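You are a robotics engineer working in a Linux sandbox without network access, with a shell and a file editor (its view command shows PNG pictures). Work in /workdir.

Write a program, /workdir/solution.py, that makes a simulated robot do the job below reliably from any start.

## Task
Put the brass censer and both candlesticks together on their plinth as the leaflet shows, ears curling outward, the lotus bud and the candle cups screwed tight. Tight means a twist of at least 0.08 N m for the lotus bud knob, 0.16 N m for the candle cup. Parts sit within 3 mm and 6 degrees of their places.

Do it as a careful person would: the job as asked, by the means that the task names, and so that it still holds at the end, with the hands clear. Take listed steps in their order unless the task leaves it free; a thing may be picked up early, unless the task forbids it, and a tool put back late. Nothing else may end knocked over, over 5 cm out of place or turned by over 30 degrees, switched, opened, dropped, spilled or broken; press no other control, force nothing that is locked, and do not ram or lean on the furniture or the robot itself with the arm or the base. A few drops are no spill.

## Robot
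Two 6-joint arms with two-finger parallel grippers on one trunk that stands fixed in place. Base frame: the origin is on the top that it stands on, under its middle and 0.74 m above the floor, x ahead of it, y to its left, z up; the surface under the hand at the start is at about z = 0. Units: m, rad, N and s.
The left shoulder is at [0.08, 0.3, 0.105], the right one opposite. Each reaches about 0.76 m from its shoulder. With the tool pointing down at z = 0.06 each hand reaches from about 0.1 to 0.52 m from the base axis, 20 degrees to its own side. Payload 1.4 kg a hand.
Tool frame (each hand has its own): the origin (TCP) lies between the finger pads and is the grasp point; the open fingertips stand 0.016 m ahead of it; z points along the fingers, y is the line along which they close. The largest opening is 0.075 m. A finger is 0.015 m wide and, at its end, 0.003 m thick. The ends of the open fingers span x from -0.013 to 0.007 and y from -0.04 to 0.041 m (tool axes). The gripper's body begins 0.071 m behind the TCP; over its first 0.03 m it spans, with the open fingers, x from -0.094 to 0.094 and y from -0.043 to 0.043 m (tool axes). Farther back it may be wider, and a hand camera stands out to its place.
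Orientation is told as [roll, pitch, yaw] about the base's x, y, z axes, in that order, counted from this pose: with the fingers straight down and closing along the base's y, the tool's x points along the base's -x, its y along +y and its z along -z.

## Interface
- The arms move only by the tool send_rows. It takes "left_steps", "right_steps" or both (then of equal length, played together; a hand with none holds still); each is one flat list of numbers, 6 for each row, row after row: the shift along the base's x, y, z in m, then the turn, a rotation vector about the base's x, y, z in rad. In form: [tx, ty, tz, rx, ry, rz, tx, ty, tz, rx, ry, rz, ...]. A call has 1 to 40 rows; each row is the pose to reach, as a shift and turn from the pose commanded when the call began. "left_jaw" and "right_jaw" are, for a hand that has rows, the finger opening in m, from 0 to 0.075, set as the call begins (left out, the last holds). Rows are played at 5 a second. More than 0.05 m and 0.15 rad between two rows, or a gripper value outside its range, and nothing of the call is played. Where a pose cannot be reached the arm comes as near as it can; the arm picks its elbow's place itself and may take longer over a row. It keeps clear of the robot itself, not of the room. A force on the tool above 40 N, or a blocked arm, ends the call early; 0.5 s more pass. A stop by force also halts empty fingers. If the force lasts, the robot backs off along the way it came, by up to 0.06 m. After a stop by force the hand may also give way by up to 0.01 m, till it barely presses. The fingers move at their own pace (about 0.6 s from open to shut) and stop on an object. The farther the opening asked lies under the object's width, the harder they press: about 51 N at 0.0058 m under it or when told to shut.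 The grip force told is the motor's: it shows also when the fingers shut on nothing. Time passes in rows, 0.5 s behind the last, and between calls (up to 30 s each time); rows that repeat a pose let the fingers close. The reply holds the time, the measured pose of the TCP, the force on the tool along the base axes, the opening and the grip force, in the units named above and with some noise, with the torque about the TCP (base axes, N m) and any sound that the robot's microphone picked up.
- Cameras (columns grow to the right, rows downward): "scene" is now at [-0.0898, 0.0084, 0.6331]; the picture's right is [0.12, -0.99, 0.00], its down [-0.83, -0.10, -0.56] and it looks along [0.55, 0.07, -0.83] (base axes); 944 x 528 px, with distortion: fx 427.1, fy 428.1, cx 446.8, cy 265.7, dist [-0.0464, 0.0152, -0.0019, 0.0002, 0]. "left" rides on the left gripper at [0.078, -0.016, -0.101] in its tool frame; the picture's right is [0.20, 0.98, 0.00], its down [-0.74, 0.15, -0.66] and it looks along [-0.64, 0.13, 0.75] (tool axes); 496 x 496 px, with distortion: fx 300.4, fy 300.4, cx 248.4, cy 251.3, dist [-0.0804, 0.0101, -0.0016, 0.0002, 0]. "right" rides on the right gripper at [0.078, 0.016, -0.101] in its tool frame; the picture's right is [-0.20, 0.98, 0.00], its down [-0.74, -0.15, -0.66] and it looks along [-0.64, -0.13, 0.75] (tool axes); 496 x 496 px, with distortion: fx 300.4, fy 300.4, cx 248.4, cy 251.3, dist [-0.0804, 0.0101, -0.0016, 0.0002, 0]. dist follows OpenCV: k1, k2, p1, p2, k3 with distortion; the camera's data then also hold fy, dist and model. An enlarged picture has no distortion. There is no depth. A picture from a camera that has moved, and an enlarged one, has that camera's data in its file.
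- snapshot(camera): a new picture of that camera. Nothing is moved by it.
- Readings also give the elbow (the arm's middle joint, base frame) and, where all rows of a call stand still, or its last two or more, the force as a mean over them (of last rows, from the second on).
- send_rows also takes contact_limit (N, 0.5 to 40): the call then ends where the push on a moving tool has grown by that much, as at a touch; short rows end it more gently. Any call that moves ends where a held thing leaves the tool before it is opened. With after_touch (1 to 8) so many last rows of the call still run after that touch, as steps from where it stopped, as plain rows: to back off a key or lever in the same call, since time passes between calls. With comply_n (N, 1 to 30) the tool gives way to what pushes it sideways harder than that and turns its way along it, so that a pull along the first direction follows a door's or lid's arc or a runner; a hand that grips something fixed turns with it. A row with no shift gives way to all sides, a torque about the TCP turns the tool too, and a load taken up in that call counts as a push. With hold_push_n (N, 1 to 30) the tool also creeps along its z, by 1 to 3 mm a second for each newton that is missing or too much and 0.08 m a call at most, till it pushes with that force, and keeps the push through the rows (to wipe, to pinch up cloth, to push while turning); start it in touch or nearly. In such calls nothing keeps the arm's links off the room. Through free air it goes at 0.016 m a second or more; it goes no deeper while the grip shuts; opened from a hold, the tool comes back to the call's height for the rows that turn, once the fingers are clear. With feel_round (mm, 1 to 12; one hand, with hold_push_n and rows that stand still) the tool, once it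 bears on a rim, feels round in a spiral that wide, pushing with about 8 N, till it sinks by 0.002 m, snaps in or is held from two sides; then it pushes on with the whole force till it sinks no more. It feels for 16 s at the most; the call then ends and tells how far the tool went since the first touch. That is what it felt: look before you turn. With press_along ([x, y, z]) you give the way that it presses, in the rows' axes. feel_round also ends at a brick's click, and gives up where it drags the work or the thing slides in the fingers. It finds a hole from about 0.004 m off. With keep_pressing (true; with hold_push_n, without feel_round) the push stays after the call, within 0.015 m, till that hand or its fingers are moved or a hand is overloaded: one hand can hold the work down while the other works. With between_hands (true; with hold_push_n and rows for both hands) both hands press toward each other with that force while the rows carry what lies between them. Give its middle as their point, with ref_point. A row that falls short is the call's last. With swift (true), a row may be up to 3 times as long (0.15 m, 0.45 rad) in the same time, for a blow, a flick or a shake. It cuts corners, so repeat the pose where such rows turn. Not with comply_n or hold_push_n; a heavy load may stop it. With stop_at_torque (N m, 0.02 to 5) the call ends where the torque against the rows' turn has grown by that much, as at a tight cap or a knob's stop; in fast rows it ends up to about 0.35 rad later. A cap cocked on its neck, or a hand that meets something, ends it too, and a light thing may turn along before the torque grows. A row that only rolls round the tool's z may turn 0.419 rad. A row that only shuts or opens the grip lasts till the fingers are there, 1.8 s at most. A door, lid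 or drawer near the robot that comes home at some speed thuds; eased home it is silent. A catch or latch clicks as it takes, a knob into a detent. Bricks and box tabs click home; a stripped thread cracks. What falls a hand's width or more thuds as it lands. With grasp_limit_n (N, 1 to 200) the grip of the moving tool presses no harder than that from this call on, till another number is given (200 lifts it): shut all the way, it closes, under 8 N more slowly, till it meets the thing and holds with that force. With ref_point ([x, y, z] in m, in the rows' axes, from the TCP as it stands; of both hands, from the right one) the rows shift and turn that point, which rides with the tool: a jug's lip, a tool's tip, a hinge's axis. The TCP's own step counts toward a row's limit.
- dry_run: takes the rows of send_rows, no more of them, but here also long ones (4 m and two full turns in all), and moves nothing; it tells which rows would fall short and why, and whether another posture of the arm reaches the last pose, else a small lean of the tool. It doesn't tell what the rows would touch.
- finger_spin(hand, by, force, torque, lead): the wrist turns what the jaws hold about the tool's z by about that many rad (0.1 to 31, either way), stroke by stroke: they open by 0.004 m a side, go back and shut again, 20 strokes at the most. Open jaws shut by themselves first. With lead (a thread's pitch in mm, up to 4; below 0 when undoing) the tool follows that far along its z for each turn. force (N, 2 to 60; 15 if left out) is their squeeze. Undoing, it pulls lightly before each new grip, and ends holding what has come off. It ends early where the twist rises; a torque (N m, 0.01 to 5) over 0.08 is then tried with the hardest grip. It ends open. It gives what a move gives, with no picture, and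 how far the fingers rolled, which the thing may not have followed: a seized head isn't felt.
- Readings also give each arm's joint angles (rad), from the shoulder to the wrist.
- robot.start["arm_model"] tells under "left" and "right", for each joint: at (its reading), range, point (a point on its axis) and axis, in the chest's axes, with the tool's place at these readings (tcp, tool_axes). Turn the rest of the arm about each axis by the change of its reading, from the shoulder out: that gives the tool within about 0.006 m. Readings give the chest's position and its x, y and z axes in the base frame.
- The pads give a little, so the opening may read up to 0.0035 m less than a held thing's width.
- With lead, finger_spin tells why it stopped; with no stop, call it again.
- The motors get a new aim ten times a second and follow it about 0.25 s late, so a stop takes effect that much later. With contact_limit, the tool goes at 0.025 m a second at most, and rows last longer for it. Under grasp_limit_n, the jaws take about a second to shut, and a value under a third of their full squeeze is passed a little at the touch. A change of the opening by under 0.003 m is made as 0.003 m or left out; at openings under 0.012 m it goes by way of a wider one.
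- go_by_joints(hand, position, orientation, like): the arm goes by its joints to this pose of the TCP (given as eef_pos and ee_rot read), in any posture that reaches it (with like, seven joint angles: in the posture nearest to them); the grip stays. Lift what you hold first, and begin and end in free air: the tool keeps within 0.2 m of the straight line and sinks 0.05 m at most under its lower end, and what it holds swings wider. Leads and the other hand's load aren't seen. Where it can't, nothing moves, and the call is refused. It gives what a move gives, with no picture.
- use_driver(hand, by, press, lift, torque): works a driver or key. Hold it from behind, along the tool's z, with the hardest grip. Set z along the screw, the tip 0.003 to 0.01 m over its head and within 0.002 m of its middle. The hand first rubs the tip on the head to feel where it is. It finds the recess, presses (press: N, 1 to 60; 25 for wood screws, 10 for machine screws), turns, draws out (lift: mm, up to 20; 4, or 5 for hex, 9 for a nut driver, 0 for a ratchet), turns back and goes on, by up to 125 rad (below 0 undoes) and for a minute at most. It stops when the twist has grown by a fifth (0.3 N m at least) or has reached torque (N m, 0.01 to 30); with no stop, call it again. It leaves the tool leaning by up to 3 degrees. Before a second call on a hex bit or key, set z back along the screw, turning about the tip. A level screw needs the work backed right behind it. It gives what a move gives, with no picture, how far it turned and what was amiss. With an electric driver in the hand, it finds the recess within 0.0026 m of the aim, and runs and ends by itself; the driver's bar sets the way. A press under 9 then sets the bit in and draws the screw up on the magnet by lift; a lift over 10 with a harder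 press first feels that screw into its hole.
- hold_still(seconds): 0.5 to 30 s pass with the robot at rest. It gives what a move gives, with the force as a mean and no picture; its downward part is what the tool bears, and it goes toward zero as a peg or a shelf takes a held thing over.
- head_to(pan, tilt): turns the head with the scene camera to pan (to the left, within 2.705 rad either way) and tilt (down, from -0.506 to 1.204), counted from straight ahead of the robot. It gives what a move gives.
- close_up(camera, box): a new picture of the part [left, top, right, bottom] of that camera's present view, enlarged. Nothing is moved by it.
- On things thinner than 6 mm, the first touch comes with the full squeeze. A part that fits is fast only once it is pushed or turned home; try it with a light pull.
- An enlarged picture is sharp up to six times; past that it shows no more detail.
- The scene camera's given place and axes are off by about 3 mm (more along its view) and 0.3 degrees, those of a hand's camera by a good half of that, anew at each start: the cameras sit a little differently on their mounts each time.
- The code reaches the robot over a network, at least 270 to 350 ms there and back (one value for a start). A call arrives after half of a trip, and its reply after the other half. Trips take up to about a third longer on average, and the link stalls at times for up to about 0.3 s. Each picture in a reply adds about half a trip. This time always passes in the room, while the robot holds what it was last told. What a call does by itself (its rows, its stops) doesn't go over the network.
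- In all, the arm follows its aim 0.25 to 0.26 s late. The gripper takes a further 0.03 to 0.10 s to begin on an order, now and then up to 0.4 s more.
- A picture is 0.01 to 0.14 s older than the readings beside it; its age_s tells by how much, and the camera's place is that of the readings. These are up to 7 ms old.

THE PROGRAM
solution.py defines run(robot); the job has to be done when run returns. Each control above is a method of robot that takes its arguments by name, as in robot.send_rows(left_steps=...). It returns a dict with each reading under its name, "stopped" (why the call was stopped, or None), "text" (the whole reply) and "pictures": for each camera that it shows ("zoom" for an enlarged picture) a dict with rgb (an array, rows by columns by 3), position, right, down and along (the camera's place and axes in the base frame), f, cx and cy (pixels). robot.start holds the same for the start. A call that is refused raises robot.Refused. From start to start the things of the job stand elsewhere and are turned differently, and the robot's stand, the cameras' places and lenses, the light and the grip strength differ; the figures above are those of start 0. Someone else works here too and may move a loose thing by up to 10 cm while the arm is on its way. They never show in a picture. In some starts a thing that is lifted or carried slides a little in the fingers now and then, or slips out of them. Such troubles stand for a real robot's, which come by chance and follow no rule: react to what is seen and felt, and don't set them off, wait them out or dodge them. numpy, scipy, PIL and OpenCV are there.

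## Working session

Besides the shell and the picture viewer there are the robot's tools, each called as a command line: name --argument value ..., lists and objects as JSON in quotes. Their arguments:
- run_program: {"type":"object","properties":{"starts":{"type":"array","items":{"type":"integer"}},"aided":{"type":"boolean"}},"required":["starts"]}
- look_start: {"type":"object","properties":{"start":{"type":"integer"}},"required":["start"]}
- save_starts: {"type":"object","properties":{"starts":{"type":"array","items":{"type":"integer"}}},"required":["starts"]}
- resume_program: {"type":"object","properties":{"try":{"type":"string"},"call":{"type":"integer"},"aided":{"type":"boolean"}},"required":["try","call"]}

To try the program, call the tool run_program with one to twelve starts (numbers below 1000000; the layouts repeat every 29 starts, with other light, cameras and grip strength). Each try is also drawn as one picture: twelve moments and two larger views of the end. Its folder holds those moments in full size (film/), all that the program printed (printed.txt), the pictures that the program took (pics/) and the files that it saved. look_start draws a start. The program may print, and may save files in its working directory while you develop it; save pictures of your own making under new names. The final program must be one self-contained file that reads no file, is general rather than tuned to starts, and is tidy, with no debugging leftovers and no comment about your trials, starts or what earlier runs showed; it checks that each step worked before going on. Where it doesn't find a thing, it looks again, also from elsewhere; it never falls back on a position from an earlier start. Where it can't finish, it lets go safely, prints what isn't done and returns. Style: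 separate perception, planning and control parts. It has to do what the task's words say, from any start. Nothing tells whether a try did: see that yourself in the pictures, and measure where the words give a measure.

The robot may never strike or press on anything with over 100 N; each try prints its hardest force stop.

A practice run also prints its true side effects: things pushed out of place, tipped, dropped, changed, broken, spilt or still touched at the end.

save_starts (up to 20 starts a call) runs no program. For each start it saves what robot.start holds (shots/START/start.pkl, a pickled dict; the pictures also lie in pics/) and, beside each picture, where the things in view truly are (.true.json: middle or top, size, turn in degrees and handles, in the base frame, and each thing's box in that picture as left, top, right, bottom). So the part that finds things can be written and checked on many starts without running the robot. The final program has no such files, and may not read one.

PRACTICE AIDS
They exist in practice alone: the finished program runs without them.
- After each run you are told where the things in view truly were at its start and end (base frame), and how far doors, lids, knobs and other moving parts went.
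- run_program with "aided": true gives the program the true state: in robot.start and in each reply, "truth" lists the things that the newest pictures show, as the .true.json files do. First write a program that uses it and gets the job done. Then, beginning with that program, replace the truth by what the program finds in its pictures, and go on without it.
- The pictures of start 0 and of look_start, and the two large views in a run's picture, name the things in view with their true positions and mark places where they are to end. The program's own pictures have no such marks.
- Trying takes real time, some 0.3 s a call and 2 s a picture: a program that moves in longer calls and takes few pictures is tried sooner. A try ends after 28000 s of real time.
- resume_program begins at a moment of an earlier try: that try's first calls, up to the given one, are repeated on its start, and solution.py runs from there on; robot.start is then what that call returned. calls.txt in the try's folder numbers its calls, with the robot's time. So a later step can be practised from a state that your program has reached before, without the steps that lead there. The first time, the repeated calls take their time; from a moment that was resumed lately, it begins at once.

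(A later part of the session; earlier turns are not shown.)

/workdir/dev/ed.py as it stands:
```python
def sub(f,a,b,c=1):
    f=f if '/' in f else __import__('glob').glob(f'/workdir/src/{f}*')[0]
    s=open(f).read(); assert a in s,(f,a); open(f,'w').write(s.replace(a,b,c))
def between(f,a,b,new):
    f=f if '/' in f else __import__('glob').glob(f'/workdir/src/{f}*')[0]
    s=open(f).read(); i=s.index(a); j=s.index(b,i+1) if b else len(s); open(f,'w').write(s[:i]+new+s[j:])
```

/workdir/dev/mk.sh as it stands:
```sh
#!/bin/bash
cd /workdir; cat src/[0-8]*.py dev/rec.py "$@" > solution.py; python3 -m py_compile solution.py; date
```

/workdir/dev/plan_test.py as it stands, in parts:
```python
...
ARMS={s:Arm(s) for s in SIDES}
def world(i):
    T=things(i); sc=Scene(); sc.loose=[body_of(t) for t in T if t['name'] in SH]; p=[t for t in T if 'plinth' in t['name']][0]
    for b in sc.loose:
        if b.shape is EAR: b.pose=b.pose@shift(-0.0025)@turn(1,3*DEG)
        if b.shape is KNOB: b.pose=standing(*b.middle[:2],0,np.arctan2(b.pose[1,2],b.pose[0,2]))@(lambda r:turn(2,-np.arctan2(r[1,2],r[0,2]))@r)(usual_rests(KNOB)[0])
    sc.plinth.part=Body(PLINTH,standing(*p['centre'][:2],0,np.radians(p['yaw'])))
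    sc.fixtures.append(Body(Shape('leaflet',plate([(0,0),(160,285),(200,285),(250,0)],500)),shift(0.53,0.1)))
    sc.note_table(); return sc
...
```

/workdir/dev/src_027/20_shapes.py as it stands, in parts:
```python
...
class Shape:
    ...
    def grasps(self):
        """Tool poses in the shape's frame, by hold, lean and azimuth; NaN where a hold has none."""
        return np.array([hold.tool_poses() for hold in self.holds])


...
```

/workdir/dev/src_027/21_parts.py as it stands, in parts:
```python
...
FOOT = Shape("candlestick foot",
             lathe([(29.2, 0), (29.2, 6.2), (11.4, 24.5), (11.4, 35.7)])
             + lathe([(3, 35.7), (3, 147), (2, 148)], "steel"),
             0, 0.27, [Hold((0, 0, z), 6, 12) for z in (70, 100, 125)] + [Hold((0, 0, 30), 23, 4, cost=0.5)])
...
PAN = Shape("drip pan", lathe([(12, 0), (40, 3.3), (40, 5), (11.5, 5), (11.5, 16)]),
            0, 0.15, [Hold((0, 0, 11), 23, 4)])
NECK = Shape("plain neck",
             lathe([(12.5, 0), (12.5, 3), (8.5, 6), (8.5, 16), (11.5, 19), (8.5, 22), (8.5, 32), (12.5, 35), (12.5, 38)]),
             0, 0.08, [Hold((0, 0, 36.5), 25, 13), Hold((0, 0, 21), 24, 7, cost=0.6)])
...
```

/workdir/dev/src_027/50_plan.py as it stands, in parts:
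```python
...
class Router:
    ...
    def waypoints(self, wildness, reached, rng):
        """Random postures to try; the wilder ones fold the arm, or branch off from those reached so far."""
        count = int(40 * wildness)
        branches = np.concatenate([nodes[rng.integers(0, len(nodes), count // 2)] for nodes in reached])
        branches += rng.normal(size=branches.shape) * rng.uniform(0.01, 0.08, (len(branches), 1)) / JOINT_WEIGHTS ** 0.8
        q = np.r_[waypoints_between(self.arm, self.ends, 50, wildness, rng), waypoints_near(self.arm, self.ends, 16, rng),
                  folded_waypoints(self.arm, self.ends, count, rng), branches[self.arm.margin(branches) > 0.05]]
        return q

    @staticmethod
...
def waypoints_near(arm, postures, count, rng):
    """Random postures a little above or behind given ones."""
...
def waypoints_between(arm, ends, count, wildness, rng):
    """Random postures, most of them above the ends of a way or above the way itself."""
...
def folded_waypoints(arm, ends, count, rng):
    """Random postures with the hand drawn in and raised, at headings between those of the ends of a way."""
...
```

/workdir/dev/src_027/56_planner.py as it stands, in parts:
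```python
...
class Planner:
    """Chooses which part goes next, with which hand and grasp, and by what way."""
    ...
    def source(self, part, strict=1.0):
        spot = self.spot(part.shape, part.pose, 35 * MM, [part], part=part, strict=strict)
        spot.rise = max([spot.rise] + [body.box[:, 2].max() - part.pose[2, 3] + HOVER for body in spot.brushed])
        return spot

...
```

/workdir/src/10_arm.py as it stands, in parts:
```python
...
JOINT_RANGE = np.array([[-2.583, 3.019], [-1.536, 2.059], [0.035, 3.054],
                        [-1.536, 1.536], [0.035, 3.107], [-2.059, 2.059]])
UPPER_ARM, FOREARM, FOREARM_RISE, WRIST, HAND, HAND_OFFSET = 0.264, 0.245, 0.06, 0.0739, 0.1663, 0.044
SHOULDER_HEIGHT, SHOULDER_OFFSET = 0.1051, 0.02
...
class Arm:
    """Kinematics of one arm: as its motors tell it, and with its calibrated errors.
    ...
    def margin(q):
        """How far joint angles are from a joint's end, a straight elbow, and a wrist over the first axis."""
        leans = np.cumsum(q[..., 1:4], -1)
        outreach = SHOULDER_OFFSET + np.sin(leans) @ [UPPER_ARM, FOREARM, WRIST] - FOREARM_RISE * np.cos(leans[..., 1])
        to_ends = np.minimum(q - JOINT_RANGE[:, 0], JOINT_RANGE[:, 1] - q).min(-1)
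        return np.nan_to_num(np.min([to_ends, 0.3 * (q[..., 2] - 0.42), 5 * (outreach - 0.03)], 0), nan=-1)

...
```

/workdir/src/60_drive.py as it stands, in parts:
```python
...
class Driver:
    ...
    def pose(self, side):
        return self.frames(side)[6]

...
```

```bash
cd /workdir && python3 - <<'EOF'
exec(open('/workdir/dev/ed.py').read())
sub('50','''        q = np.r_[waypoints_between(self.arm, self.ends, 50, wildness, rng), waypoints_near(self.arm, self.ends, 16, rng),
                  folded_waypoints(self.arm, self.ends, count, rng), branches[self.arm.margin(branches) > 0.05]]
        return q
''','''        return np.r_[waypoints_between(self.arm, self.ends, 50, wildness, rng),
                     waypoints_near(self.arm, self.ends, 16, rng), folded_waypoints(self.arm, self.ends, count, rng),
                     branches[self.arm.margin(branches) > 0.05]]
''')
EOF
export OMP_NUM_THREADS=1 OPENBLAS_NUM_THREADS=1; time (timeout 560 python3 dev/plan_test.py $(seq 0 2 28) > /tmp/p0 2>&1 & timeout 560 python3 dev/plan_test.py $(seq 1 2 28) > /tmp/p1 2>&1; wait); sort -n /tmp/p0 /tmp/p1 | cut -c1-330
```

```text
0 bud:r52/2[l120][r75] ear:l30/8(8s) stem? neck? cup:r45/1[r105][r75] cup:r30/1[r90][l75] 24s
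1 bud:r68/2R bud:r60/2[r120][r75] cup:l30/1[l120][r75] cup? 21s
2 bud:l52/2[l120][l75] ear:l38/0>r120h6/5>l23h1/2(11s) stem:r23/0>l135h1/5>r75h0/2(22s) PAN!take cup:l30/1[l120][l75] cup? 45s
3 lid? bud:r98/4R bud:l75/1[r120][r75] stem? cup:l38/1[l120][l75] cup:r38/1[r135][r75] 25s
4 bud:l38/2R bud:l38/1[l120][l75] ear:l23/1>r128h6/6>l8h0/4(8s) cup:l30/1[l120][l75] cup? 26s
5 bud? stem? cup:l45/1[l120][l75] cup:r38/1[r105][r75] 17s
6 bud:r30/6R bud:l38/1[l120][l75] ear:l45/1>r128h6/5>l15h1/3(12s) stem? cup:r30/1[r120][r75] cup:l38/1[l105][l75] 33s
7 bud:r52/1[r120][r75] ear? cup:l38/1[r120][r75] cup:r38/1[r120][r75] 16s
8 bud:l60/5[r135][r75] cup:l38/1[l120][l75] cup? 15s
9 bud? stem? cup:l38/1[l135][l75] cup:r38/1[r135][r75] 19s
10 bud:r98/2R bud:r52/2[l120][l75] ear:r8/1>l128h6/5>r30h1/3(14s) PAN!take cup:l30/1[r120][r75] cup? 36s
11 bud? ear:r23/1>l135h6/7>r45h5/5 cup:l45/1[r135][r75] cup:r23/4[r105][r75] 21s
12 bud:r68/4[l120][l75] stem? cup:r45/1[r135][r75] cup:l38/1[l105][l75] 18s
13 FOOT!take bud:r68/10!HAND!HAND!HAND!HAND[r120][r75](23s) stem? stem? cup:l45/1[l120][l75] cup:r38/1[r120][r75] 39s
14 bud:r38/2R bud:r38/1[l105][l75] ear:r0/1>l112h6/8>r45h5/5(10s) cup:l30/1[l105][l75] cup? 27s
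15 bud:r52/1[l120][l75] ear:l30/1>r120h6/6>l30h0/3(8s) cup:l38/1[l135][l75] cup? 25s
16 bud:r68/2[l135][l75] cup:l38/1[l120][l75] cup? 21s
17 bud:r68/2[r120][r75] cup:l38/1[l120][l75] cup? 19s
18 bud:l68/2[l120][l75] ear:l23/1>r135h6/6>l15h0/3(9s) cup:l38/1[l120][l75] cup? 27s
19 bud:r52/1[r135][r75] stem? NECK!take cup:l45/1[l135][l75] cup:r38/1[r105][r75] 17s
20 bud:r75/7[l105][l75] cup:l30/1[l120][l75] cup? 16s
21 bud:r82/2R bud:r60/1[l120][l75] cup:l38/1[l120][l75] cup? 23s
22 bud:r98/4R bud:r52/1[l120][l75] ear:r30/1>l52h2/5 stem? cup:l52/1[r120][r75] cup? 23s
23 bud:r52/1[r120][r75] ear:r30/1>l68h2/8 neck? cup:l38/1[l120][l75] cup:l52/1[r120][r75] 22s
24 bud:l38/2R bud:l38/1[l135][l75] cup:l38/1[l120][l75] cup? 15s
25 bud:r68/3R bud:r52/2[r120][r75] ear:r23/0>l112h6/7>r15h0/5 cup:l52/1[r135][r75] cup? 22s
26 bud:l38/2R bud:l38/1[l105][l75] cup:l38/1[l120][l75] cup? 16s
27 bud:l75/3R bud:l52/2[l120][l75] ear:r0/1>l112h0/12>r45h2/9(7s) cup:l38/1[l135][l75] cup? 29s
28 bud:r60/1[l120][l75] ear:r15/1>l105h6/6>r38h4/4(8s) NECK!take cup:l38/1[r120][r75] cup? 25s
real	6m6.960s
user	11m3.570s
sys	0m8.100s
```

```bash
cd /workdir && cat > /tmp/pt.py <<'EOF'
import sys
src=open('/workdir/dev/plan_test.py').read().split("if __name__")[0]
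exec(src)
for i,sh in ((2,PAN),(10,PAN),(19,NECK),(28,NECK),(13,FOOT)):
    sc=world(i); pl=Planner(ARMS,sc,np.random.default_rng(0))
    for b in [b for b in sc.loose if b.shape is sh]:
        out=[]
        for k,e in ((0.3,0.42),(1,0.42),(1,0.36)):
            def margin(q,k=k,e=e):
                leans = np.cumsum(q[..., 1:4], -1)
                outreach = SHOULDER_OFFSET + np.sin(leans) @ [UPPER_ARM, FOREARM, WRIST] - FOREARM_RISE * np.cos(leans[..., 1])
                to_ends = np.minimum(q - JOINT_RANGE[:, 0], JOINT_RANGE[:, 1] - q).min(-1)
                return np.nan_to_num(np.min([to_ends, k * (q[..., 2] - e), 5 * (outreach - 0.03)], 0), nan=-1)
            Arm.margin=staticmethod(margin)
            out.append([[len(pl.source(b,s).grasps(a)) for a in ARMS.values()] for s in (1,0.35)])
        print(i,sh.name,b.pose[:3,3].round(3),out,flush=True)
EOF
OMP_NUM_THREADS=1 python3 /tmp/pt.py
```

```text
Traceback (most recent call last):
  File "/tmp/pt.py", line 3, in <module>
    exec(src)
    ~~~~^^^^^
  File "<string>", line 1
    exec(open('/workdir/dev/fit_test.py').read().split("
                                                       ^
SyntaxError: unterminated string literal (detected at line 1)
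```

```bash
cd /workdir && sed -i "s|split(\"if __name__\")\[0\]|rsplit(\"if __name__\",1)[0]|" /tmp/pt.py && OMP_NUM_THREADS=1 python3 /tmp/pt.py
```

```text
2 drip pan [0.511 0.563 0.   ] [[[43, 0], [51, 0]], [[44, 0], [51, 0]], [[44, 0], [51, 0]]]
2 drip pan [ 0.593 -0.068  0.   ] [[[0, 0], [0, 0]], [[0, 0], [0, 0]], [[0, 0], [0, 0]]]
10 drip pan [0.55  0.346 0.   ] [[[0, 0], [0, 0]], [[0, 0], [0, 0]], [[0, 0], [0, 0]]]
10 drip pan [ 0.394 -0.106  0.   ] [[[37, 118], [42, 123]], [[38, 118], [42, 123]], [[38, 118], [42, 123]]]
19 plain neck [0.596 0.24  0.   ] [[[0, 0], [0, 0]], [[0, 0], [0, 0]], [[0, 0], [0, 0]]]
19 plain neck [ 0.314 -0.59   0.   ] [[[0, 311], [0, 335]], [[0, 311], [0, 335]], [[0, 311], [0, 335]]]
28 plain neck [0.169 0.243 0.   ] [[[52, 26], [100, 33]], [[52, 27], [100, 33]], [[52, 28], [100, 34]]]
28 plain neck [ 0.558 -0.141  0.   ] [[[0, 0], [0, 0]], [[0, 0], [0, 0]], [[0, 0], [0, 0]]]
13 candlestick foot [0.612 0.319 0.   ] [[[0, 0], [0, 0]], [[0, 0], [0, 0]], [[0, 0], [0, 0]]]
13 candlestick foot [ 0.369 -0.292  0.   ] [[[39, 493], [43, 573]], [[41, 493], [43, 573]], [[42, 493], [44, 573]]]
```

```bash
cd /workdir && dev/mk.sh && mkdir -p dev/src_028 && cp src/*.py dev/src_028/ && df -h /workdir | tail -1 && du -sh runs
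```

```text
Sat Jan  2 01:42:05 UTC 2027
/dev/vda        252G   12G   70G  15% /
11G	runs
```

run_program --starts '[53,54,52,26,49,42,31,39,48,57]' --aided true

```text
start 53: the program ran to its end; ended at 2042 s after 1115 calls; force stops 0; side effects: none; picture: runs/028_start53/film.png
truly, at the start (base frame, m): altar plinth middle [0.305, 0.283, 0.013], turned -86.0 degrees; censer stand middle [0.427, 0.194, 0.028], turned -95.0 degrees; censer bowl middle [0.305, 0.568, 0.038], turned -79.0 degrees; censer ear middle [0.289, 0.036, 0.048], turned -99.0 degrees; censer ear middle [0.334, 0.029, 0.048], turned -99.0 degrees; censer lid middle [0.298, -0.047, 0.022], turned 34.0 degrees; candlestick foot middle [0.561, 0.513, 0.074], turned -179.0 degrees; fluted stem middle [0.17, 0.55, 0.025], turned -97.0 degrees; drip pan middle [0.439, 0.492, 0.008], turned -1.0 degrees; plain neck middle [0.033, 0.562, 0.019], turned 153.0 degrees; candlestick foot middle [0.184, 0.326, 0.074], turned -15.0 degrees; fluted stem middle [0.394, -0.139, 0.025], turned -178.0 degrees; drip pan middle [0.187, -0.184, 0.008], turned 173.0 degrees; plain neck middle [0.474, -0.098, 0.019], turned -59.0 degrees; lotus bud knob middle [0.447, -0.037, 0.012], turned -19.0 degrees; candle cup middle [0.189, 0.776, 0.017], turned -114.0 degrees
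truly, at the end (base frame, m): altar plinth middle [0.305, 0.282, 0.013], turned -86.0 degrees; censer stand middle [0.304, 0.283, 0.048], turned -86.0 degrees; censer bowl middle [0.304, 0.282, 0.103], turned -89.0 degrees; censer ear middle [0.302, 0.349, 0.139], turned 91.0 degrees; censer ear middle [0.306, 0.216, 0.139], turned -89.0 degrees; censer lid middle [0.305, 0.282, 0.155], turned 22.0 degrees; candlestick foot middle [0.315, 0.15, 0.094], turned 84.0 degrees; fluted stem middle [0.296, 0.414, 0.081], turned 117.0 degrees; drip pan middle [0.316, 0.15, 0.114], turned 80.0 degrees; plain neck middle [0.296, 0.414, 0.141], turned -8.0 degrees; candlestick foot middle [0.296, 0.414, 0.094], turned -103.0 degrees; fluted stem middle [0.316, 0.15, 0.081], turned 39.0 degrees; drip pan middle [0.296, 0.414, 0.114], turned 162.0 degrees; plain neck middle [0.316, 0.15, 0.141], turned 157.0 degrees; lotus bud knob middle [0.305, 0.282, 0.188], turned -163.0 degrees; candle cup middle [0.296, 0.414, 0.177], turned 117.0 degrees
The censer and both candlesticks are assembled on the plinth.

start 54: the program ran to its end; ended at 1804 s after 1038 calls; force stops 0; side effects: none; picture: runs/028_start54/film.png
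truly, at the start (base frame, m): altar plinth middle [0.251, -0.209, 0.013], turned -93.0 degrees; censer stand middle [0.4, -0.167, 0.028], turned -46.0 degrees; censer bowl middle [0.348, 0.059, 0.038], turned -87.0 degrees; censer ear middle [0.201, -0.476, 0.048], turned -58.0 degrees; censer ear middle [0.239, -0.452, 0.048], turned -58.0 degrees; censer lid middle [0.21, -0.712, 0.022], turned -88.0 degrees; candlestick foot middle [0.348, 0.201, 0.074], turned -100.0 degrees; fluted stem middle [0.125, 0.049, 0.025], turned 161.0 degrees; drip pan middle [0.472, 0.079, 0.008], turned 171.0 degrees; plain neck middle [0.352, 0.313, 0.019], turned 129.0 degrees; candlestick foot middle [0.444, -0.34, 0.074], turned -93.0 degrees; fluted stem middle [0.431, -0.514, 0.025], turned -71.0 degrees; drip pan middle [0.478, -0.637, 0.008], turned -43.0 degrees; plain neck middle [0.55, -0.488, 0.019], turned 69.0 degrees; lotus bud knob middle [0.058, -0.466, 0.013], turned -141.0 degrees; candle cup middle [0.441, -0.071, 0.017], turned -80.0 degrees
truly, at the end (base frame, m): altar plinth middle [0.251, -0.209, 0.013], turned -93.0 degrees; censer stand middle [0.25, -0.208, 0.048], turned -93.0 degrees; censer bowl middle [0.25, -0.207, 0.103], turned -94.0 degrees; censer ear middle [0.254, -0.141, 0.139], turned 86.0 degrees; censer ear middle [0.288, 0.066, 0.005], turned 147.0 degrees; censer lid middle [0.251, -0.208, 0.155], turned -62.0 degrees; candlestick foot middle [0.257, -0.077, 0.094], turned -133.0 degrees; fluted stem middle [0.125, 0.049, 0.025], turned 161.0 degrees; drip pan middle [0.472, 0.079, 0.008], turned 171.0 degrees; plain neck middle [0.352, 0.313, 0.019], turned 129.0 degrees; candlestick foot middle [0.244, -0.34, 0.094], turned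 54.0 degrees; fluted stem middle [0.431, -0.514, 0.025], turned -71.0 degrees; drip pan middle [0.478, -0.637, 0.008], turned -43.0 degrees; plain neck middle [0.55, -0.488, 0.019], turned 69.0 degrees; lotus bud knob middle [0.251, -0.208, 0.188], turned 173.0 degrees; candle cup middle [0.441, -0.071, 0.017], turned -80.0 degrees
Stopped: the fingers have not shut on the censer ear. Not done: censer ear not in place, fluted stem not in place, fluted stem not in place, drip pan not in place, drip pan not in place, plain neck not in place, plain neck not in place, candle cup not in place, candle cup not in place.

start 52: the program ran to its end; ended at 2277 s after 1298 calls; force stops 0; side effects: none; picture: runs/028_start52/film.png
truly, at the start (base frame, m): altar plinth middle [0.29, -0.018, 0.013], turned -87.0 degrees; censer stand middle [0.43, -0.019, 0.028], turned -96.0 degrees; censer bowl middle [0.287, 0.244, 0.038], turned 15.0 degrees; censer ear middle [0.109, -0.158, 0.048], turned -115.0 degrees; censer ear middle [0.149, -0.177, 0.048], turned -115.0 degrees; censer lid middle [0.282, -0.529, 0.022], turned 5.0 degrees; candlestick foot middle [0.457, 0.153, 0.074], turned -157.0 degrees; fluted stem middle [0.367, 0.392, 0.025], turned -80.0 degrees; drip pan middle [0.526, 0.279, 0.008], turned -2.0 degrees; plain neck middle [0.445, 0.46, 0.019], turned 64.0 degrees; candlestick foot middle [0.155, -0.001, 0.074], turned -85.0 degrees; fluted stem middle [0.322, -0.431, 0.025], turned -151.0 degrees; drip pan middle [0.306, -0.285, 0.008], turned 86.0 degrees; lotus bud knob middle [0.408, -0.198, 0.013], turned 82.0 degrees; candle cup middle [0.499, 0.413, 0.017], turned -71.0 degrees; candle cup middle [0.191, -0.31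, 0.017], turned -140.0 degrees
truly, at the end (base frame, m): altar plinth middle [0.29, -0.018, 0.013], turned -87.0 degrees; censer stand middle [0.29, -0.019, 0.048], turned -89.0 degrees; censer bowl middle [0.29, -0.019, 0.103], turned -91.0 degrees; censer ear middle [0.291, 0.048, 0.139], turned 89.0 degrees; censer ear middle [0.289, -0.085, 0.139], turned -91.0 degrees; censer lid middle [0.29, -0.018, 0.155], turned 22.0 degrees; candlestick foot middle [0.285, 0.113, 0.094], turned 96.0 degrees; fluted stem middle [0.296, -0.15, 0.081], turned -27.0 degrees; drip pan middle [0.297, -0.15, 0.114], turned -88.0 degrees; plain neck middle [0.285, 0.113, 0.141], turned -70.0 degrees; candlestick foot middle [0.297, -0.149, 0.094], turned 26.0 degrees; fluted stem middle [0.285, 0.113, 0.081], turned -155.0 degrees; drip pan middle [0.285, 0.113, 0.114], turned 40.0 degrees; plain neck middle [0.297, -0.149, 0.141], turned -123.0 degrees; lotus bud knob middle [0.29, -0.018, 0.188], turned -157.0 degrees; candle cup middle [0.285, 0.113, 0.177], turned 166.0 degrees
The censer and both candlesticks are assembled on the plinth.

start 26: the program ran to its end; ended at 2226 s after 1227 calls; force stops 0; side effects: none; picture: runs/028_start26/film.png
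truly, at the start (base frame, m): altar plinth middle [0.287, 0.274, 0.013], turned -89.0 degrees; censer stand middle [0.411, 0.247, 0.028], turned 176.0 degrees; censer bowl middle [0.594, 0.639, 0.038], turned 130.0 degrees; censer ear middle [0.234, 0.035, 0.048], turned -104.0 degrees; censer ear middle [0.278, 0.024, 0.048], turned -104.0 degrees; censer lid middle [0.026, 0.134, 0.022], turned -173.0 degrees; candlestick foot middle [0.154, 0.563, 0.074], turned -69.0 degrees; fluted stem middle [0.449, 0.573, 0.025], turned -77.0 degrees; drip pan middle [0.418, 0.386, 0.008], turned -133.0 degrees; plain neck middle [0.206, 0.749, 0.019], turned 50.0 degrees; candlestick foot middle [0.415, 0.145, 0.074], turned -177.0 degrees; fluted stem middle [0.313, -0.134, 0.025], turned -98.0 degrees; drip pan middle [0.362, 0.008, 0.008], turned -85.0 degrees; plain neck middle [0.32, -0.186, 0.019], turned 8.0 degrees; lotus bud knob middle [0.486, 0.157, 0.012], turned 23.0 degrees; candle cup middle [0.256, -0.058, 0.017], turned 50.0 degrees
truly, at the end (base frame, m): altar plinth middle [0.287, 0.274, 0.013], turned -89.0 degrees; censer stand middle [0.286, 0.275, 0.048], turned 90.0 degrees; censer bowl middle [0.286, 0.275, 0.103], turned 87.0 degrees; censer ear middle [0.289, 0.341, 0.139], turned 87.0 degrees; censer ear middle [0.284, 0.209, 0.139], turned -93.0 degrees; censer lid middle [0.286, 0.274, 0.155], turned -52.0 degrees; candlestick foot middle [0.286, 0.407, 0.094], turned -171.0 degrees; fluted stem middle [0.285, 0.407, 0.081], turned 164.0 degrees; drip pan middle [0.285, 0.407, 0.114], turned 96.0 degrees; plain neck middle [0.289, 0.143, 0.141], turned -157.0 degrees; candlestick foot middle [0.289, 0.143, 0.094], turned -71.0 degrees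; fluted stem middle [0.289, 0.143, 0.081], turned -171.0 degrees; drip pan middle [0.289, 0.143, 0.114], turned -173.0 degrees; plain neck middle [0.285, 0.407, 0.141], turned -4.0 degrees; lotus bud knob middle [0.286, 0.274, 0.188], turned 3.0 degrees; candle cup middle [0.289, 0.143, 0.177], turned 95.0 degrees
The censer and both candlesticks are assembled on the plinth.

start 49: the program ran to its end; ended at 2037 s after 1174 calls; force stops 0; side effects: none; picture: runs/028_start49/film.png
truly, at the start (base frame, m): altar plinth middle [0.288, 0.262, 0.013], turned -92.0 degrees; censer stand middle [0.463, 0.332, 0.028], turned -77.0 degrees; censer bowl middle [0.313, 0.539, 0.038], turned 107.0 degrees; censer ear middle [0.264, -0.007, 0.048], turned -74.0 degrees; censer ear middle [0.307, 0.005, 0.048], turned -74.0 degrees; censer lid middle [0.103, -0.079, 0.022], turned 145.0 degrees; candlestick foot middle [0.503, 0.568, 0.074], turned 34.0 degrees; fluted stem middle [0.107, 0.563, 0.025], turned -121.0 degrees; drip pan middle [0.35, 0.743, 0.008], turned -33.0 degrees; plain neck middle [0.038, 0.544, 0.019], turned -34.0 degrees; candlestick foot middle [0.127, 0.115, 0.074], turned -18.0 degrees; fluted stem middle [0.276, -0.269, 0.025], turned -63.0 degrees; drip pan middle [0.501, -0.055, 0.008], turned 180.0 degrees; plain neck middle [0.429, 0.199, 0.019], turned 13.0 degrees; lotus bud knob middle [0.174, 0.046, 0.013], turned -7.0 degrees; candle cup middle [0.099, 0.471, 0.017], turned 94.0 degrees
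truly, at the end (base frame, m): altar plinth middle [0.287, 0.262, 0.013], turned -92.0 degrees; censer stand middle [0.287, 0.262, 0.048], turned -93.0 degrees; censer bowl middle [0.287, 0.263, 0.103], turned 84.0 degrees; censer ear middle [0.172, -0.052, 0.005], turned -29.0 degrees; censer ear middle [0.282, 0.196, 0.139], turned -96.0 degrees; censer lid middle [0.287, 0.263, 0.155], turned 93.0 degrees; candlestick foot middle [0.282, 0.129, 0.094], turned 108.0 degrees; fluted stem middle [0.276, -0.269, 0.025], turned -63.0 degrees; drip pan middle [0.501, -0.055, 0.008], turned 180.0 degrees; plain neck middle [0.429, 0.199, 0.019], turned 13.0 degrees; lotus bud knob middle [0.287, 0.263, 0.188], turned 96.0 degrees; candle cup middle [0.564, -0.172, 0.017], turned 92.0 degrees
Stopped: the fingers have not shut on the censer ear. Not done: censer ear not in place, fluted stem not in place, fluted stem not in place, drip pan not in place, drip pan not in place, plain neck not in place, plain neck not in place, candle cup not in place, candle cup not in place.

start 42: the program ran to its end; ended at 2354 s after 1262 calls; force stops 0; side effects: none; picture: runs/028_start42/film.png
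truly, at the start (base frame, m): altar plinth middle [0.3, -0.053, 0.013], turned 76.0 degrees; censer stand middle [0.465, -0.11, 0.028], turned 23.0 degrees; censer bowl middle [0.218, 0.271, 0.038], turned -8.0 degrees; censer ear middle [0.252, -0.297, 0.048], turned -91.0 degrees; censer ear middle [0.297, -0.298, 0.048], turned -91.0 degrees; censer lid middle [0.573, -0.348, 0.022], turned 28.0 degrees; candlestick foot middle [0.612, 0.319, 0.074], turned -20.0 degrees; drip pan middle [0.415, 0.256, 0.008], turned 55.0 degrees; plain neck middle [0.325, 0.244, 0.019], turned 117.0 degrees; candlestick foot middle [0.369, -0.292, 0.074], turned 91.0 degrees; drip pan middle [0.46, -0.241, 0.008], turned -95.0 degrees; plain neck middle [0.109, -0.172, 0.019], turned -44.0 degrees; lotus bud knob middle [0.166, -0.303, 0.012], turned -122.0 degrees; candle cup middle [0.41, 0.382, 0.017], turned -29.0 degrees; candle cup middle [0.134, -0.524, 0.017], turned 40.0 degrees; ear block middle [0.275, -0.287, 0.013], turned -91.0 degrees
truly, at the end (base frame, m): altar plinth middle [0.3, -0.052, 0.013], turned 76.0 degrees; censer stand middle [0.299, -0.053, 0.048], turned 76.0 degrees; censer bowl middle [0.299, -0.053, 0.103], turned -107.0 degrees; censer ear middle [0.279, -0.116, 0.139], turned -107.0 degrees; censer ear middle [0.318, 0.011, 0.139], turned 73.0 degrees; censer lid middle [0.298, -0.054, 0.155], turned -45.0 degrees; candlestick foot middle [0.33, 0.076, 0.094], turned -133.0 degrees; fluted stem middle [0.33, 0.076, 0.081], turned 26.0 degrees; drip pan middle [0.331, 0.075, 0.114], turned -61.0 degrees; plain neck middle [0.33, 0.075, 0.141], turned 1.0 degrees; candlestick foot middle [0.267, -0.181, 0.094], turned 47.0 degrees;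 fluted stem middle [0.267, -0.18, 0.081], turned 128.0 degrees; drip pan middle [0.267, -0.18, 0.114], turned -140.0 degrees; plain neck middle [0.267, -0.18, 0.141], turned -72.0 degrees; lotus bud knob middle [0.298, -0.054, 0.188], turned 91.0 degrees; candle cup middle [0.33, 0.076, 0.177], turned -115.0 degrees
The censer and both candlesticks are assembled on the plinth.

start 31: the program ran to its end; ended at 2414 s after 1328 calls; force stops 0; side effects: none; picture: runs/028_start31/film.png
truly, at the start (base frame, m): altar plinth middle [0.321, 0.36, 0.013], turned 7.0 degrees; censer stand middle [0.318, 0.138, 0.028], turned 127.0 degrees; censer bowl middle [0.294, 0.562, 0.038], turned -7.0 degrees; censer ear middle [0.166, 0.056, 0.048], turned -92.0 degrees; censer ear middle [0.211, 0.054, 0.048], turned -92.0 degrees; censer lid middle [0.197, -0.166, 0.022], turned 82.0 degrees; fluted stem middle [0.139, 0.638, 0.025], turned 72.0 degrees; drip pan middle [0.511, 0.563, 0.008], turned -171.0 degrees; plain neck middle [0.125, 0.468, 0.019], turned -67.0 degrees; candlestick foot middle [0.462, 0.129, 0.074], turned -99.0 degrees; fluted stem middle [0.159, 0.134, 0.025], turned -6.0 degrees; drip pan middle [0.593, -0.068, 0.008], turned -56.0 degrees; plain neck middle [0.339, -0.08, 0.019], turned 103.0 degrees; lotus bud knob middle [0.426, 0.058, 0.013], turned -92.0 degrees; candle cup middle [0.203, 0.778, 0.017], turned 53.0 degrees; candle cup middle [0.423, -0.108, 0.017], turned 116.0 degrees
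truly, at the end (base frame, m): altar plinth middle [0.321, 0.36, 0.013], turned 7.0 degrees; censer stand middle [0.32, 0.36, 0.048], turned -174.0 degrees; censer bowl middle [0.32, 0.36, 0.103], turned 4.0 degrees; censer ear middle [0.386, 0.365, 0.139], turned 4.0 degrees; censer ear middle [0.254, 0.355, 0.139], turned -176.0 degrees; censer lid middle [0.32, 0.361, 0.155], turned 154.0 degrees; candlestick foot middle [0.453, 0.376, 0.094], turned -25.0 degrees; fluted stem middle [0.453, 0.376, 0.081], turned 133.0 degrees; drip pan middle [0.19, 0.346, 0.114], turned 121.0 degrees; plain neck middle [0.19, 0.346, 0.141], turned -119.0 degrees; candlestick foot middle [0.19, 0.346, 0.094], turned -133.0 degrees; fluted stem middle [0.19, 0.346, 0.081], turned -86.0 degrees; drip pan middle [0.452, 0.376, 0.114], turned -176.0 degrees; plain neck middle [0.453, 0.376, 0.141], turned 88.0 degrees; lotus bud knob middle [0.32, 0.361, 0.188], turned 177.0 degrees; candle cup middle [0.453, 0.376, 0.177], turned -95.0 degrees
The censer and both candlesticks are assembled on the plinth.

start 39: the program ran to its end; ended at 2430 s after 1345 calls; force stops 0; side effects: none; picture: runs/028_start39/film.png
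truly, at the start (base frame, m): altar plinth middle [0.26, 0.081, 0.013], turned -87.0 degrees; censer stand middle [0.44, 0.09, 0.028], turned 180.0 degrees; censer bowl middle [0.449, 0.582, 0.038], turned -62.0 degrees; censer ear middle [0.275, -0.218, 0.048], turned -127.0 degrees; censer ear middle [0.311, -0.246, 0.048], turned -127.0 degrees; censer lid middle [0.149, -0.23, 0.022], turned -70.0 degrees; candlestick foot middle [0.402, 0.227, 0.074], turned 50.0 degrees; fluted stem middle [0.268, 0.388, 0.025], turned -138.0 degrees; drip pan middle [0.55, 0.346, 0.008], turned 58.0 degrees; plain neck middle [0.348, 0.482, 0.019], turned -8.0 degrees; candlestick foot middle [0.38, 0.009, 0.074], turned -175.0 degrees; fluted stem middle [0.32, -0.367, 0.025], turned -66.0 degrees; drip pan middle [0.394, -0.106, 0.008], turned 105.0 degrees; plain neck middle [0.398, -0.388, 0.019], turned -40.0 degrees; lotus bud knob middle [0.115, -0.109, 0.013], turned -26.0 degrees; candle cup middle [0.398, 0.422, 0.017], turned 58.0 degrees
truly, at the end (base frame, m): altar plinth middle [0.26, 0.081, 0.013], turned -87.0 degrees; censer stand middle [0.26, 0.081, 0.048], turned 92.0 degrees; censer bowl middle [0.26, 0.081, 0.103], turned -91.0 degrees; censer ear middle [0.262, 0.147, 0.139], turned 89.0 degrees; censer ear middle [0.259, 0.014, 0.139], turned -91.0 degrees; censer lid middle [0.26, 0.081, 0.155], turned -32.0 degrees; candlestick foot middle [0.251, 0.213, 0.094], turned 113.0 degrees; fluted stem middle [0.251, 0.214, 0.081], turned 44.0 degrees; drip pan middle [0.251, 0.214, 0.114], turned -15.0 degrees; plain neck middle [0.251, 0.214, 0.141], turned -157.0 degrees; candlestick foot middle [0.267, -0.051, 0.094], turned -59.0 degrees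; fluted stem middle [0.267, -0.051, 0.081], turned -83.0 degrees; drip pan middle [0.267, -0.051, 0.114], turned 27.0 degrees; plain neck middle [0.267, -0.051, 0.141], turned -57.0 degrees; lotus bud knob middle [0.26, 0.081, 0.188], turned 50.0 degrees; candle cup middle [0.251, 0.213, 0.177], turned -45.0 degrees
The censer and both candlesticks are assembled on the plinth.

start 48: the program ran to its end; ended at 2784 s after 1458 calls; force stops 0; side effects: none; picture: runs/028_start48/film.png
truly, at the start (base frame, m): altar plinth middle [0.287, -0.131, 0.013], turned -90.0 degrees; censer stand middle [0.103, -0.168, 0.028], turned -37.0 degrees; censer bowl middle [0.217, 0.195, 0.038], turned -156.0 degrees; censer ear middle [0.26, -0.397, 0.048], turned -79.0 degrees; censer ear middle [0.304, -0.389, 0.048], turned -79.0 degrees; censer lid middle [0.342, -0.505, 0.022], turned 92.0 degrees; candlestick foot middle [0.556, 0.125, 0.074], turned 20.0 degrees; fluted stem middle [0.215, 0.317, 0.025], turned -97.0 degrees; drip pan middle [0.435, -0.035, 0.008], turned -74.0 degrees; plain neck middle [0.596, 0.24, 0.019], turned 18.0 degrees; candlestick foot middle [0.388, -0.221, 0.074], turned 88.0 degrees; drip pan middle [0.4, -0.405, 0.008], turned -98.0 degrees; plain neck middle [0.314, -0.59, 0.019], turned 62.0 degrees; lotus bud knob middle [0.153, -0.566, 0.012], turned -158.0 degrees; candle cup middle [0.346, 0.182, 0.017], turned -91.0 degrees; candle cup middle [0.482, -0.435, 0.017], turned 13.0 degrees
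truly, at the end (base frame, m): altar plinth middle [0.287, -0.131, 0.013], turned -90.0 degrees; censer stand middle [0.286, -0.132, 0.048], turned -91.0 degrees; censer bowl middle [0.286, -0.132, 0.103], turned 87.0 degrees; censer ear middle [0.29, -0.066, 0.139], turned 87.0 degrees; censer ear middle [0.282, -0.198, 0.139], turned -93.0 degrees; censer lid middle [0.286, -0.132, 0.155], turned -146.0 degrees; candlestick foot middle [0.286, 0.001, 0.094], turned 118.0 degrees; fluted stem middle [0.285, -0.263, 0.081], turned 155.0 degrees; drip pan middle [0.286, 0.001, 0.114], turned -154.0 degrees; plain neck middle [0.286, 0.001, 0.141], turned -124.0 degrees; candlestick foot middle [0.285, -0.262, 0.094], turned 10.0 degrees; fluted stem middle [0.286, 0.001, 0.081], turned -4.0 degrees; drip pan middle [0.285, -0.263, 0.114], turned -117.0 degrees; plain neck middle [0.285, -0.263, 0.141], turned 41.0 degrees; lotus bud knob middle [0.286, -0.132, 0.188], turned -14.0 degrees; candle cup middle [0.286, 0.001, 0.177], turned -172.0 degrees
The censer and both candlesticks are assembled on the plinth.

start 57: the program ran to its end; ended at 2039 s after 1156 calls; force stops 0; side effects: none; picture: runs/028_start57/film.png
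truly, at the start (base frame, m): altar plinth middle [0.29, 0.07, 0.013], turned -90.0 degrees; censer stand middle [0.448, 0.151, 0.028], turned 128.0 degrees; censer bowl middle [0.228, 0.397, 0.038], turned -76.0 degrees; censer ear middle [0.114, -0.166, 0.048], turned -75.0 degrees; censer ear middle [0.157, -0.155, 0.048], turned -75.0 degrees; censer lid middle [0.255, -0.415, 0.022], turned 8.0 degrees; candlestick foot middle [0.156, 0.136, 0.074], turned 125.0 degrees; fluted stem middle [0.235, 0.581, 0.025], turned 170.0 degrees; drip pan middle [0.42, 0.284, 0.008], turned 79.0 degrees; plain neck middle [0.169, 0.243, 0.019], turned -6.0 degrees; candlestick foot middle [0.537, -0.319, 0.074], turned -2.0 degrees; fluted stem middle [0.394, -0.307, 0.025], turned -119.0 degrees; drip pan middle [0.38, -0.199, 0.008], turned -131.0 degrees; plain neck middle [0.558, -0.141, 0.019], turned 90.0 degrees; lotus bud knob middle [0.324, -0.306, 0.013], turned -104.0 degrees; candle cup middle [0.4, 0.518, 0.017], turned 156.0 degrees
truly, at the end (base frame, m): altar plinth middle [0.29, 0.07, 0.013], turned -90.0 degrees; censer stand middle [0.289, 0.071, 0.048], turned 90.0 degrees; censer bowl middle [0.289, 0.071, 0.103], turned -93.0 degrees; censer ear middle [0.293, 0.137, 0.139], turned 87.0 degrees; censer ear middle [0.285, 0.005, 0.139], turned -93.0 degrees; censer lid middle [0.29, 0.071, 0.155], turned -17.0 degrees; candlestick foot middle [0.291, 0.202, 0.094], turned -135.0 degrees; fluted stem middle [0.291, 0.202, 0.081], turned -17.0 degrees; drip pan middle [0.291, 0.202, 0.114], turned -32.0 degrees; plain neck middle [0.291, -0.062, 0.141], turned -129.0 degrees; candlestick foot middle [0.291, -0.062, 0.094], turned -35.0 degrees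; fluted stem middle [0.291, -0.062, 0.081], turned -138.0 degrees; drip pan middle [0.29, -0.062, 0.114], turned -179.0 degrees; plain neck middle [0.291, 0.202, 0.141], turned 39.0 degrees; lotus bud knob middle [0.29, 0.071, 0.188], turned 108.0 degrees; candle cup middle [0.291, 0.202, 0.177], turned 33.0 degrees
The censer and both candlesticks are assembled on the plinth.
```

```bash
cd /workdir; for s in 54 49; do echo == $s; grep -E "TROUBLE|SET DOWN|HANDOVER|SLID|END|left the tool|MOVE" runs/028_start$s/log.txt | cut -c1-170 | awk '/ear/{f=1} f' | head -60; done
```

```text
== 54
[506 907s] MOVE censer ear [ 0.192 -0.464  0.005] right 0 23 1.2 (True, array([ 0.253, -0.157,  0.095]))
[549 972s] MOVE censer ear [ 0.231 -0.44   0.005] right 1 30 0.4 (True, array([ 0.246, -0.262,  0.095]))
[566 1001s] HANDOVER 7.9 6 [ 0.275 -0.017  0.262]
[581 1029s] HANDOVER 5.1 5 [0.3   0.003 0.226]
[591 1053s] TROUBLE the fingers have not shut on the censer ear
[594 1058s] HANDOVER 5.1 5 [0.275 0.055 0.233]
[605 1080s] TROUBLE the fingers have not shut on the censer ear
[619 1096s] HANDOVER 5.1 5 [ 0.29  -0.125  0.241]
[628 1116s] TROUBLE the fingers have not shut on the censer ear
[641 1131s] HANDOVER 5.0 5 [0.269 0.009 0.231]
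[652 1154s] TROUBLE the fingers have not shut on the censer ear
[665 1168s] HANDOVER 5.1 5 [ 0.353 -0.011  0.226]
[675 1190s] TROUBLE the fingers have not shut on the censer ear
[688 1205s] HANDOVER 5.0 5 [ 0.253 -0.037  0.227]
[699 1227s] TROUBLE the fingers have not shut on the censer ear
[712 1242s] SET DOWN [0.224 0.094 0.04 ]
[729 1272s] TROUBLE the censer ear is not where it was
[743 1294s] MOVE censer ear [0.223 0.114 0.004] left 7 90 3.8 (True, array([ 0.246, -0.262,  0.095]))
[759 1315s] HANDOVER 5.2 5 [ 0.242 -0.037  0.231]
[769 1337s] TROUBLE the fingers have not shut on the censer ear
[772 1342s] HANDOVER 5.3 5 [ 0.276 -0.039  0.269]
[785 1368s] TROUBLE the fingers have not shut on the censer ear
[798 1383s] HANDOVER 5.5 5 [ 0.327 -0.01   0.233]
[809 1407s] TROUBLE the fingers have not shut on the censer ear
[822 1422s] HANDOVER 5.6 5 [ 0.306 -0.07   0.228]
[833 1447s] TROUBLE the fingers have not shut on the censer ear
[846 1462s] HANDOVER 5.7 5 [0.263 0.034 0.245]
[857 1486s] TROUBLE the fingers have not shut on the censer ear
[870 1502s] HANDOVER 6.0 5 [ 0.263 -0.081  0.243]
[881 1527s] TROUBLE the fingers have not shut on the censer ear
[894 1542s] HANDOVER 6.0 5 [ 0.251 -0.042  0.227]
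[905 1567s] TROUBLE the fingers have not shut on the censer ear
[918 1582s] SET DOWN [0.229 0.048 0.004]
[931 1605s] MOVE censer ear [0.229 0.05  0.003] left 7 98 4.1 (True, array([ 0.246, -0.262,  0.095]))
[945 1619s] HANDOVER 5.2 5 [ 0.289 -0.066  0.238]
[955 1645s] TROUBLE the fingers have not shut on the censer ear
[958 1650s] HANDOVER 5.2 5 [ 0.269 -0.07   0.265]
[971 1677s] TROUBLE the fingers have not shut on the censer ear
[984 1692s] HANDOVER 5.4 5 [ 0.236 -0.045  0.256]
[997 1720s] TROUBLE the fingers have not shut on the censer ear
[1010 1735s] HANDOVER 6.0 5 [ 0.331 -0.055  0.227]
[1021 1761s] TROUBLE the fingers have not shut on the censer ear
[1024 1766s] SET DOWN [0.247 0.035 0.005]
[1038 1804s] END ['censer ear not in place', 'fluted stem not in place', 'fluted stem not in place', 'drip pan not in place', 'drip pan not in place', 'plain neck not in 
== 49
[577 1089s] MOVE censer ear [0.302 0.019 0.005] right 0 45 1.7 (True, array([0.285, 0.211, 0.095]))
[672 1197s] MOVE censer ear [0.259 0.007 0.005] left 1 45 0.4 (True, array([0.291, 0.316, 0.095]))
[688 1230s] HANDOVER 7.5 6 [ 0.315 -0.042  0.258]
[703 1257s] HANDOVER 4.4 5 [0.234 0.089 0.248]
[713 1280s] TROUBLE the fingers have not shut on the censer ear
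[716 1285s] HANDOVER 4.5 5 [0.291 0.043 0.256]
[726 1304s] TROUBLE the fingers have not shut on the censer ear
[739 1319s] HANDOVER 4.5 5 [0.224 0.019 0.234]
[749 1340s] TROUBLE the fingers have not shut on the censer ear
[763 1356s] HANDOVER 4.5 5 [0.324 0.12  0.247]
[775 1380s] TROUBLE the fingers have not shut on the censer ear
[789 1396s] HANDOVER 4.4 5 [0.267 0.054 0.23 ]
[799 1415s] TROUBLE the fingers have not shut on the censer ear
[813 1432s] HANDOVER 4.5 5 [0.278 0.068 0.25 ]
[826 1456s] TROUBLE the fingers have not shut on the censer ear
[841 1473s] SET DOWN [ 0.186 -0.013  0.039]
[854 1496s] TROUBLE the censer ear is not where it was
[868 1521s] MOVE censer ear [ 0.2   -0.003  0.004] right 7 90 3.8 (True, array([0.291, 0.316, 0.095]))
[881 1542s] HANDOVER 4.8 5 [ 0.237 -0.044  0.257]
[893 1565s] TROUBLE the fingers have not shut on the censer ear
[896 1570s] HANDOVER 4.8 5 [ 0.23  -0.056  0.324]
[909 1596s] TROUBLE the fingers have not shut on the censer ear
[925 1614s] HANDOVER 4.5 5 [0.268 0.028 0.235]
[936 1640s] TROUBLE the fingers have not shut on the censer ear
[950 1657s] HANDOVER 4.8 5 [ 0.247 -0.023  0.267]
[961 1682s] TROUBLE the fingers have not shut on the censer ear
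[975 1699s] HANDOVER 4.7 5 [0.288 0.068 0.235]
[990 1730s] TROUBLE the fingers have not shut on the censer ear
[1003 1744s] HANDOVER 4.7 5 [0.231 0.011 0.234]
[1014 1770s] TROUBLE the fingers have not shut on the censer ear
[1028 1786s] HANDOVER 4.6 5 [0.256 0.066 0.239]
[1041 1813s] TROUBLE the fingers have not shut on the censer ear
[1054 1828s] SET DOWN [ 0.211 -0.072  0.004]
[1067 1852s] MOVE censer ear [ 0.212 -0.071  0.003] right 7 98 4.3 (True, array([0.291, 0.316, 0.095]))
[1079 1865s] HANDOVER 4.8 5 [0.244 0.032 0.296]
[1091 1889s] TROUBLE the fingers have not shut on the censer ear
[1094 1894s] HANDOVER 4.8 5 [ 0.295 -0.009  0.299]
[1107 1920s] TROUBLE the fingers have not shut on the censer ear
[1121 1936s] HANDOVER 4.8 5 [0.318 0.03  0.233]
[1132 1960s] TROUBLE the fingers have not shut on the censer ear
[1146 1977s] HANDOVER 4.8 5 [ 0.227 -0.021  0.26 ]
[1157 2002s] TROUBLE the fingers have not shut on the censer ear
[1160 2007s] SET DOWN [ 0.138 -0.081  0.004]
[1174 2037s] END ['censer ear not in place', 'fluted stem not in place', 'fluted stem not in place', 'drip pan not in place', 'drip pan not in place', 'plain neck not in 
```

```bash
cd /workdir && for s in 53 52 26 42 31 39 48 57; do echo == $s; grep -E "TROUBLE|SET DOWN|SLID|left the tool" runs/028_start$s/log.txt | cut -c1-130; done
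```

```text
== 53
[335 491s] TROUBLE the right arm was stopped: out of reach
== 52
[710 1178s] send_rows STOPPED stopped in row 6 (left hand): the held thing left the tool; the commanded pose is now the measured o
[711 1179s] TROUBLE the fluted stem slipped out of the fingers
[727 1204s] send_rows STOPPED stopped in row 6 (right hand): the held thing left the tool; the commanded pose is now the measured 
[728 1205s] TROUBLE the fluted stem slipped out of the fingers
== 26
[111 181s] TROUBLE the censer stand is not where it was
[630 1100s] TROUBLE the right arm cannot follow its way
[630 1100s] TROUBLE the right arm cannot follow its way
[647 1128s] TROUBLE the right arm cannot follow its way
[647 1128s] TROUBLE the right arm cannot follow its way
[666 1154s] TROUBLE the right arm cannot follow its way
[666 1154s] TROUBLE the right arm cannot follow its way
[1072 1880s] TROUBLE things have been moved
== 42
[142 250s] TROUBLE the censer stand is not where it was
[228 381s] TROUBLE the candlestick foot is not where it was
[388 629s] TROUBLE the fingers have not shut on the lotus bud
[404 661s] TROUBLE the fingers have not shut on the lotus bud
== 31
[783 1371s] TROUBLE the fluted stem does not go into its seat
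== 39
[223 344s] TROUBLE the censer stand does not go into its seat
[439 696s] TROUBLE the lotus bud is not where it was
== 48
[441 793s] TROUBLE no censer bowl is to be seen
[506 930s] TROUBLE no censer bowl is to be seen
[1294 2424s] TROUBLE the candle cup is not where it was
== 57
```

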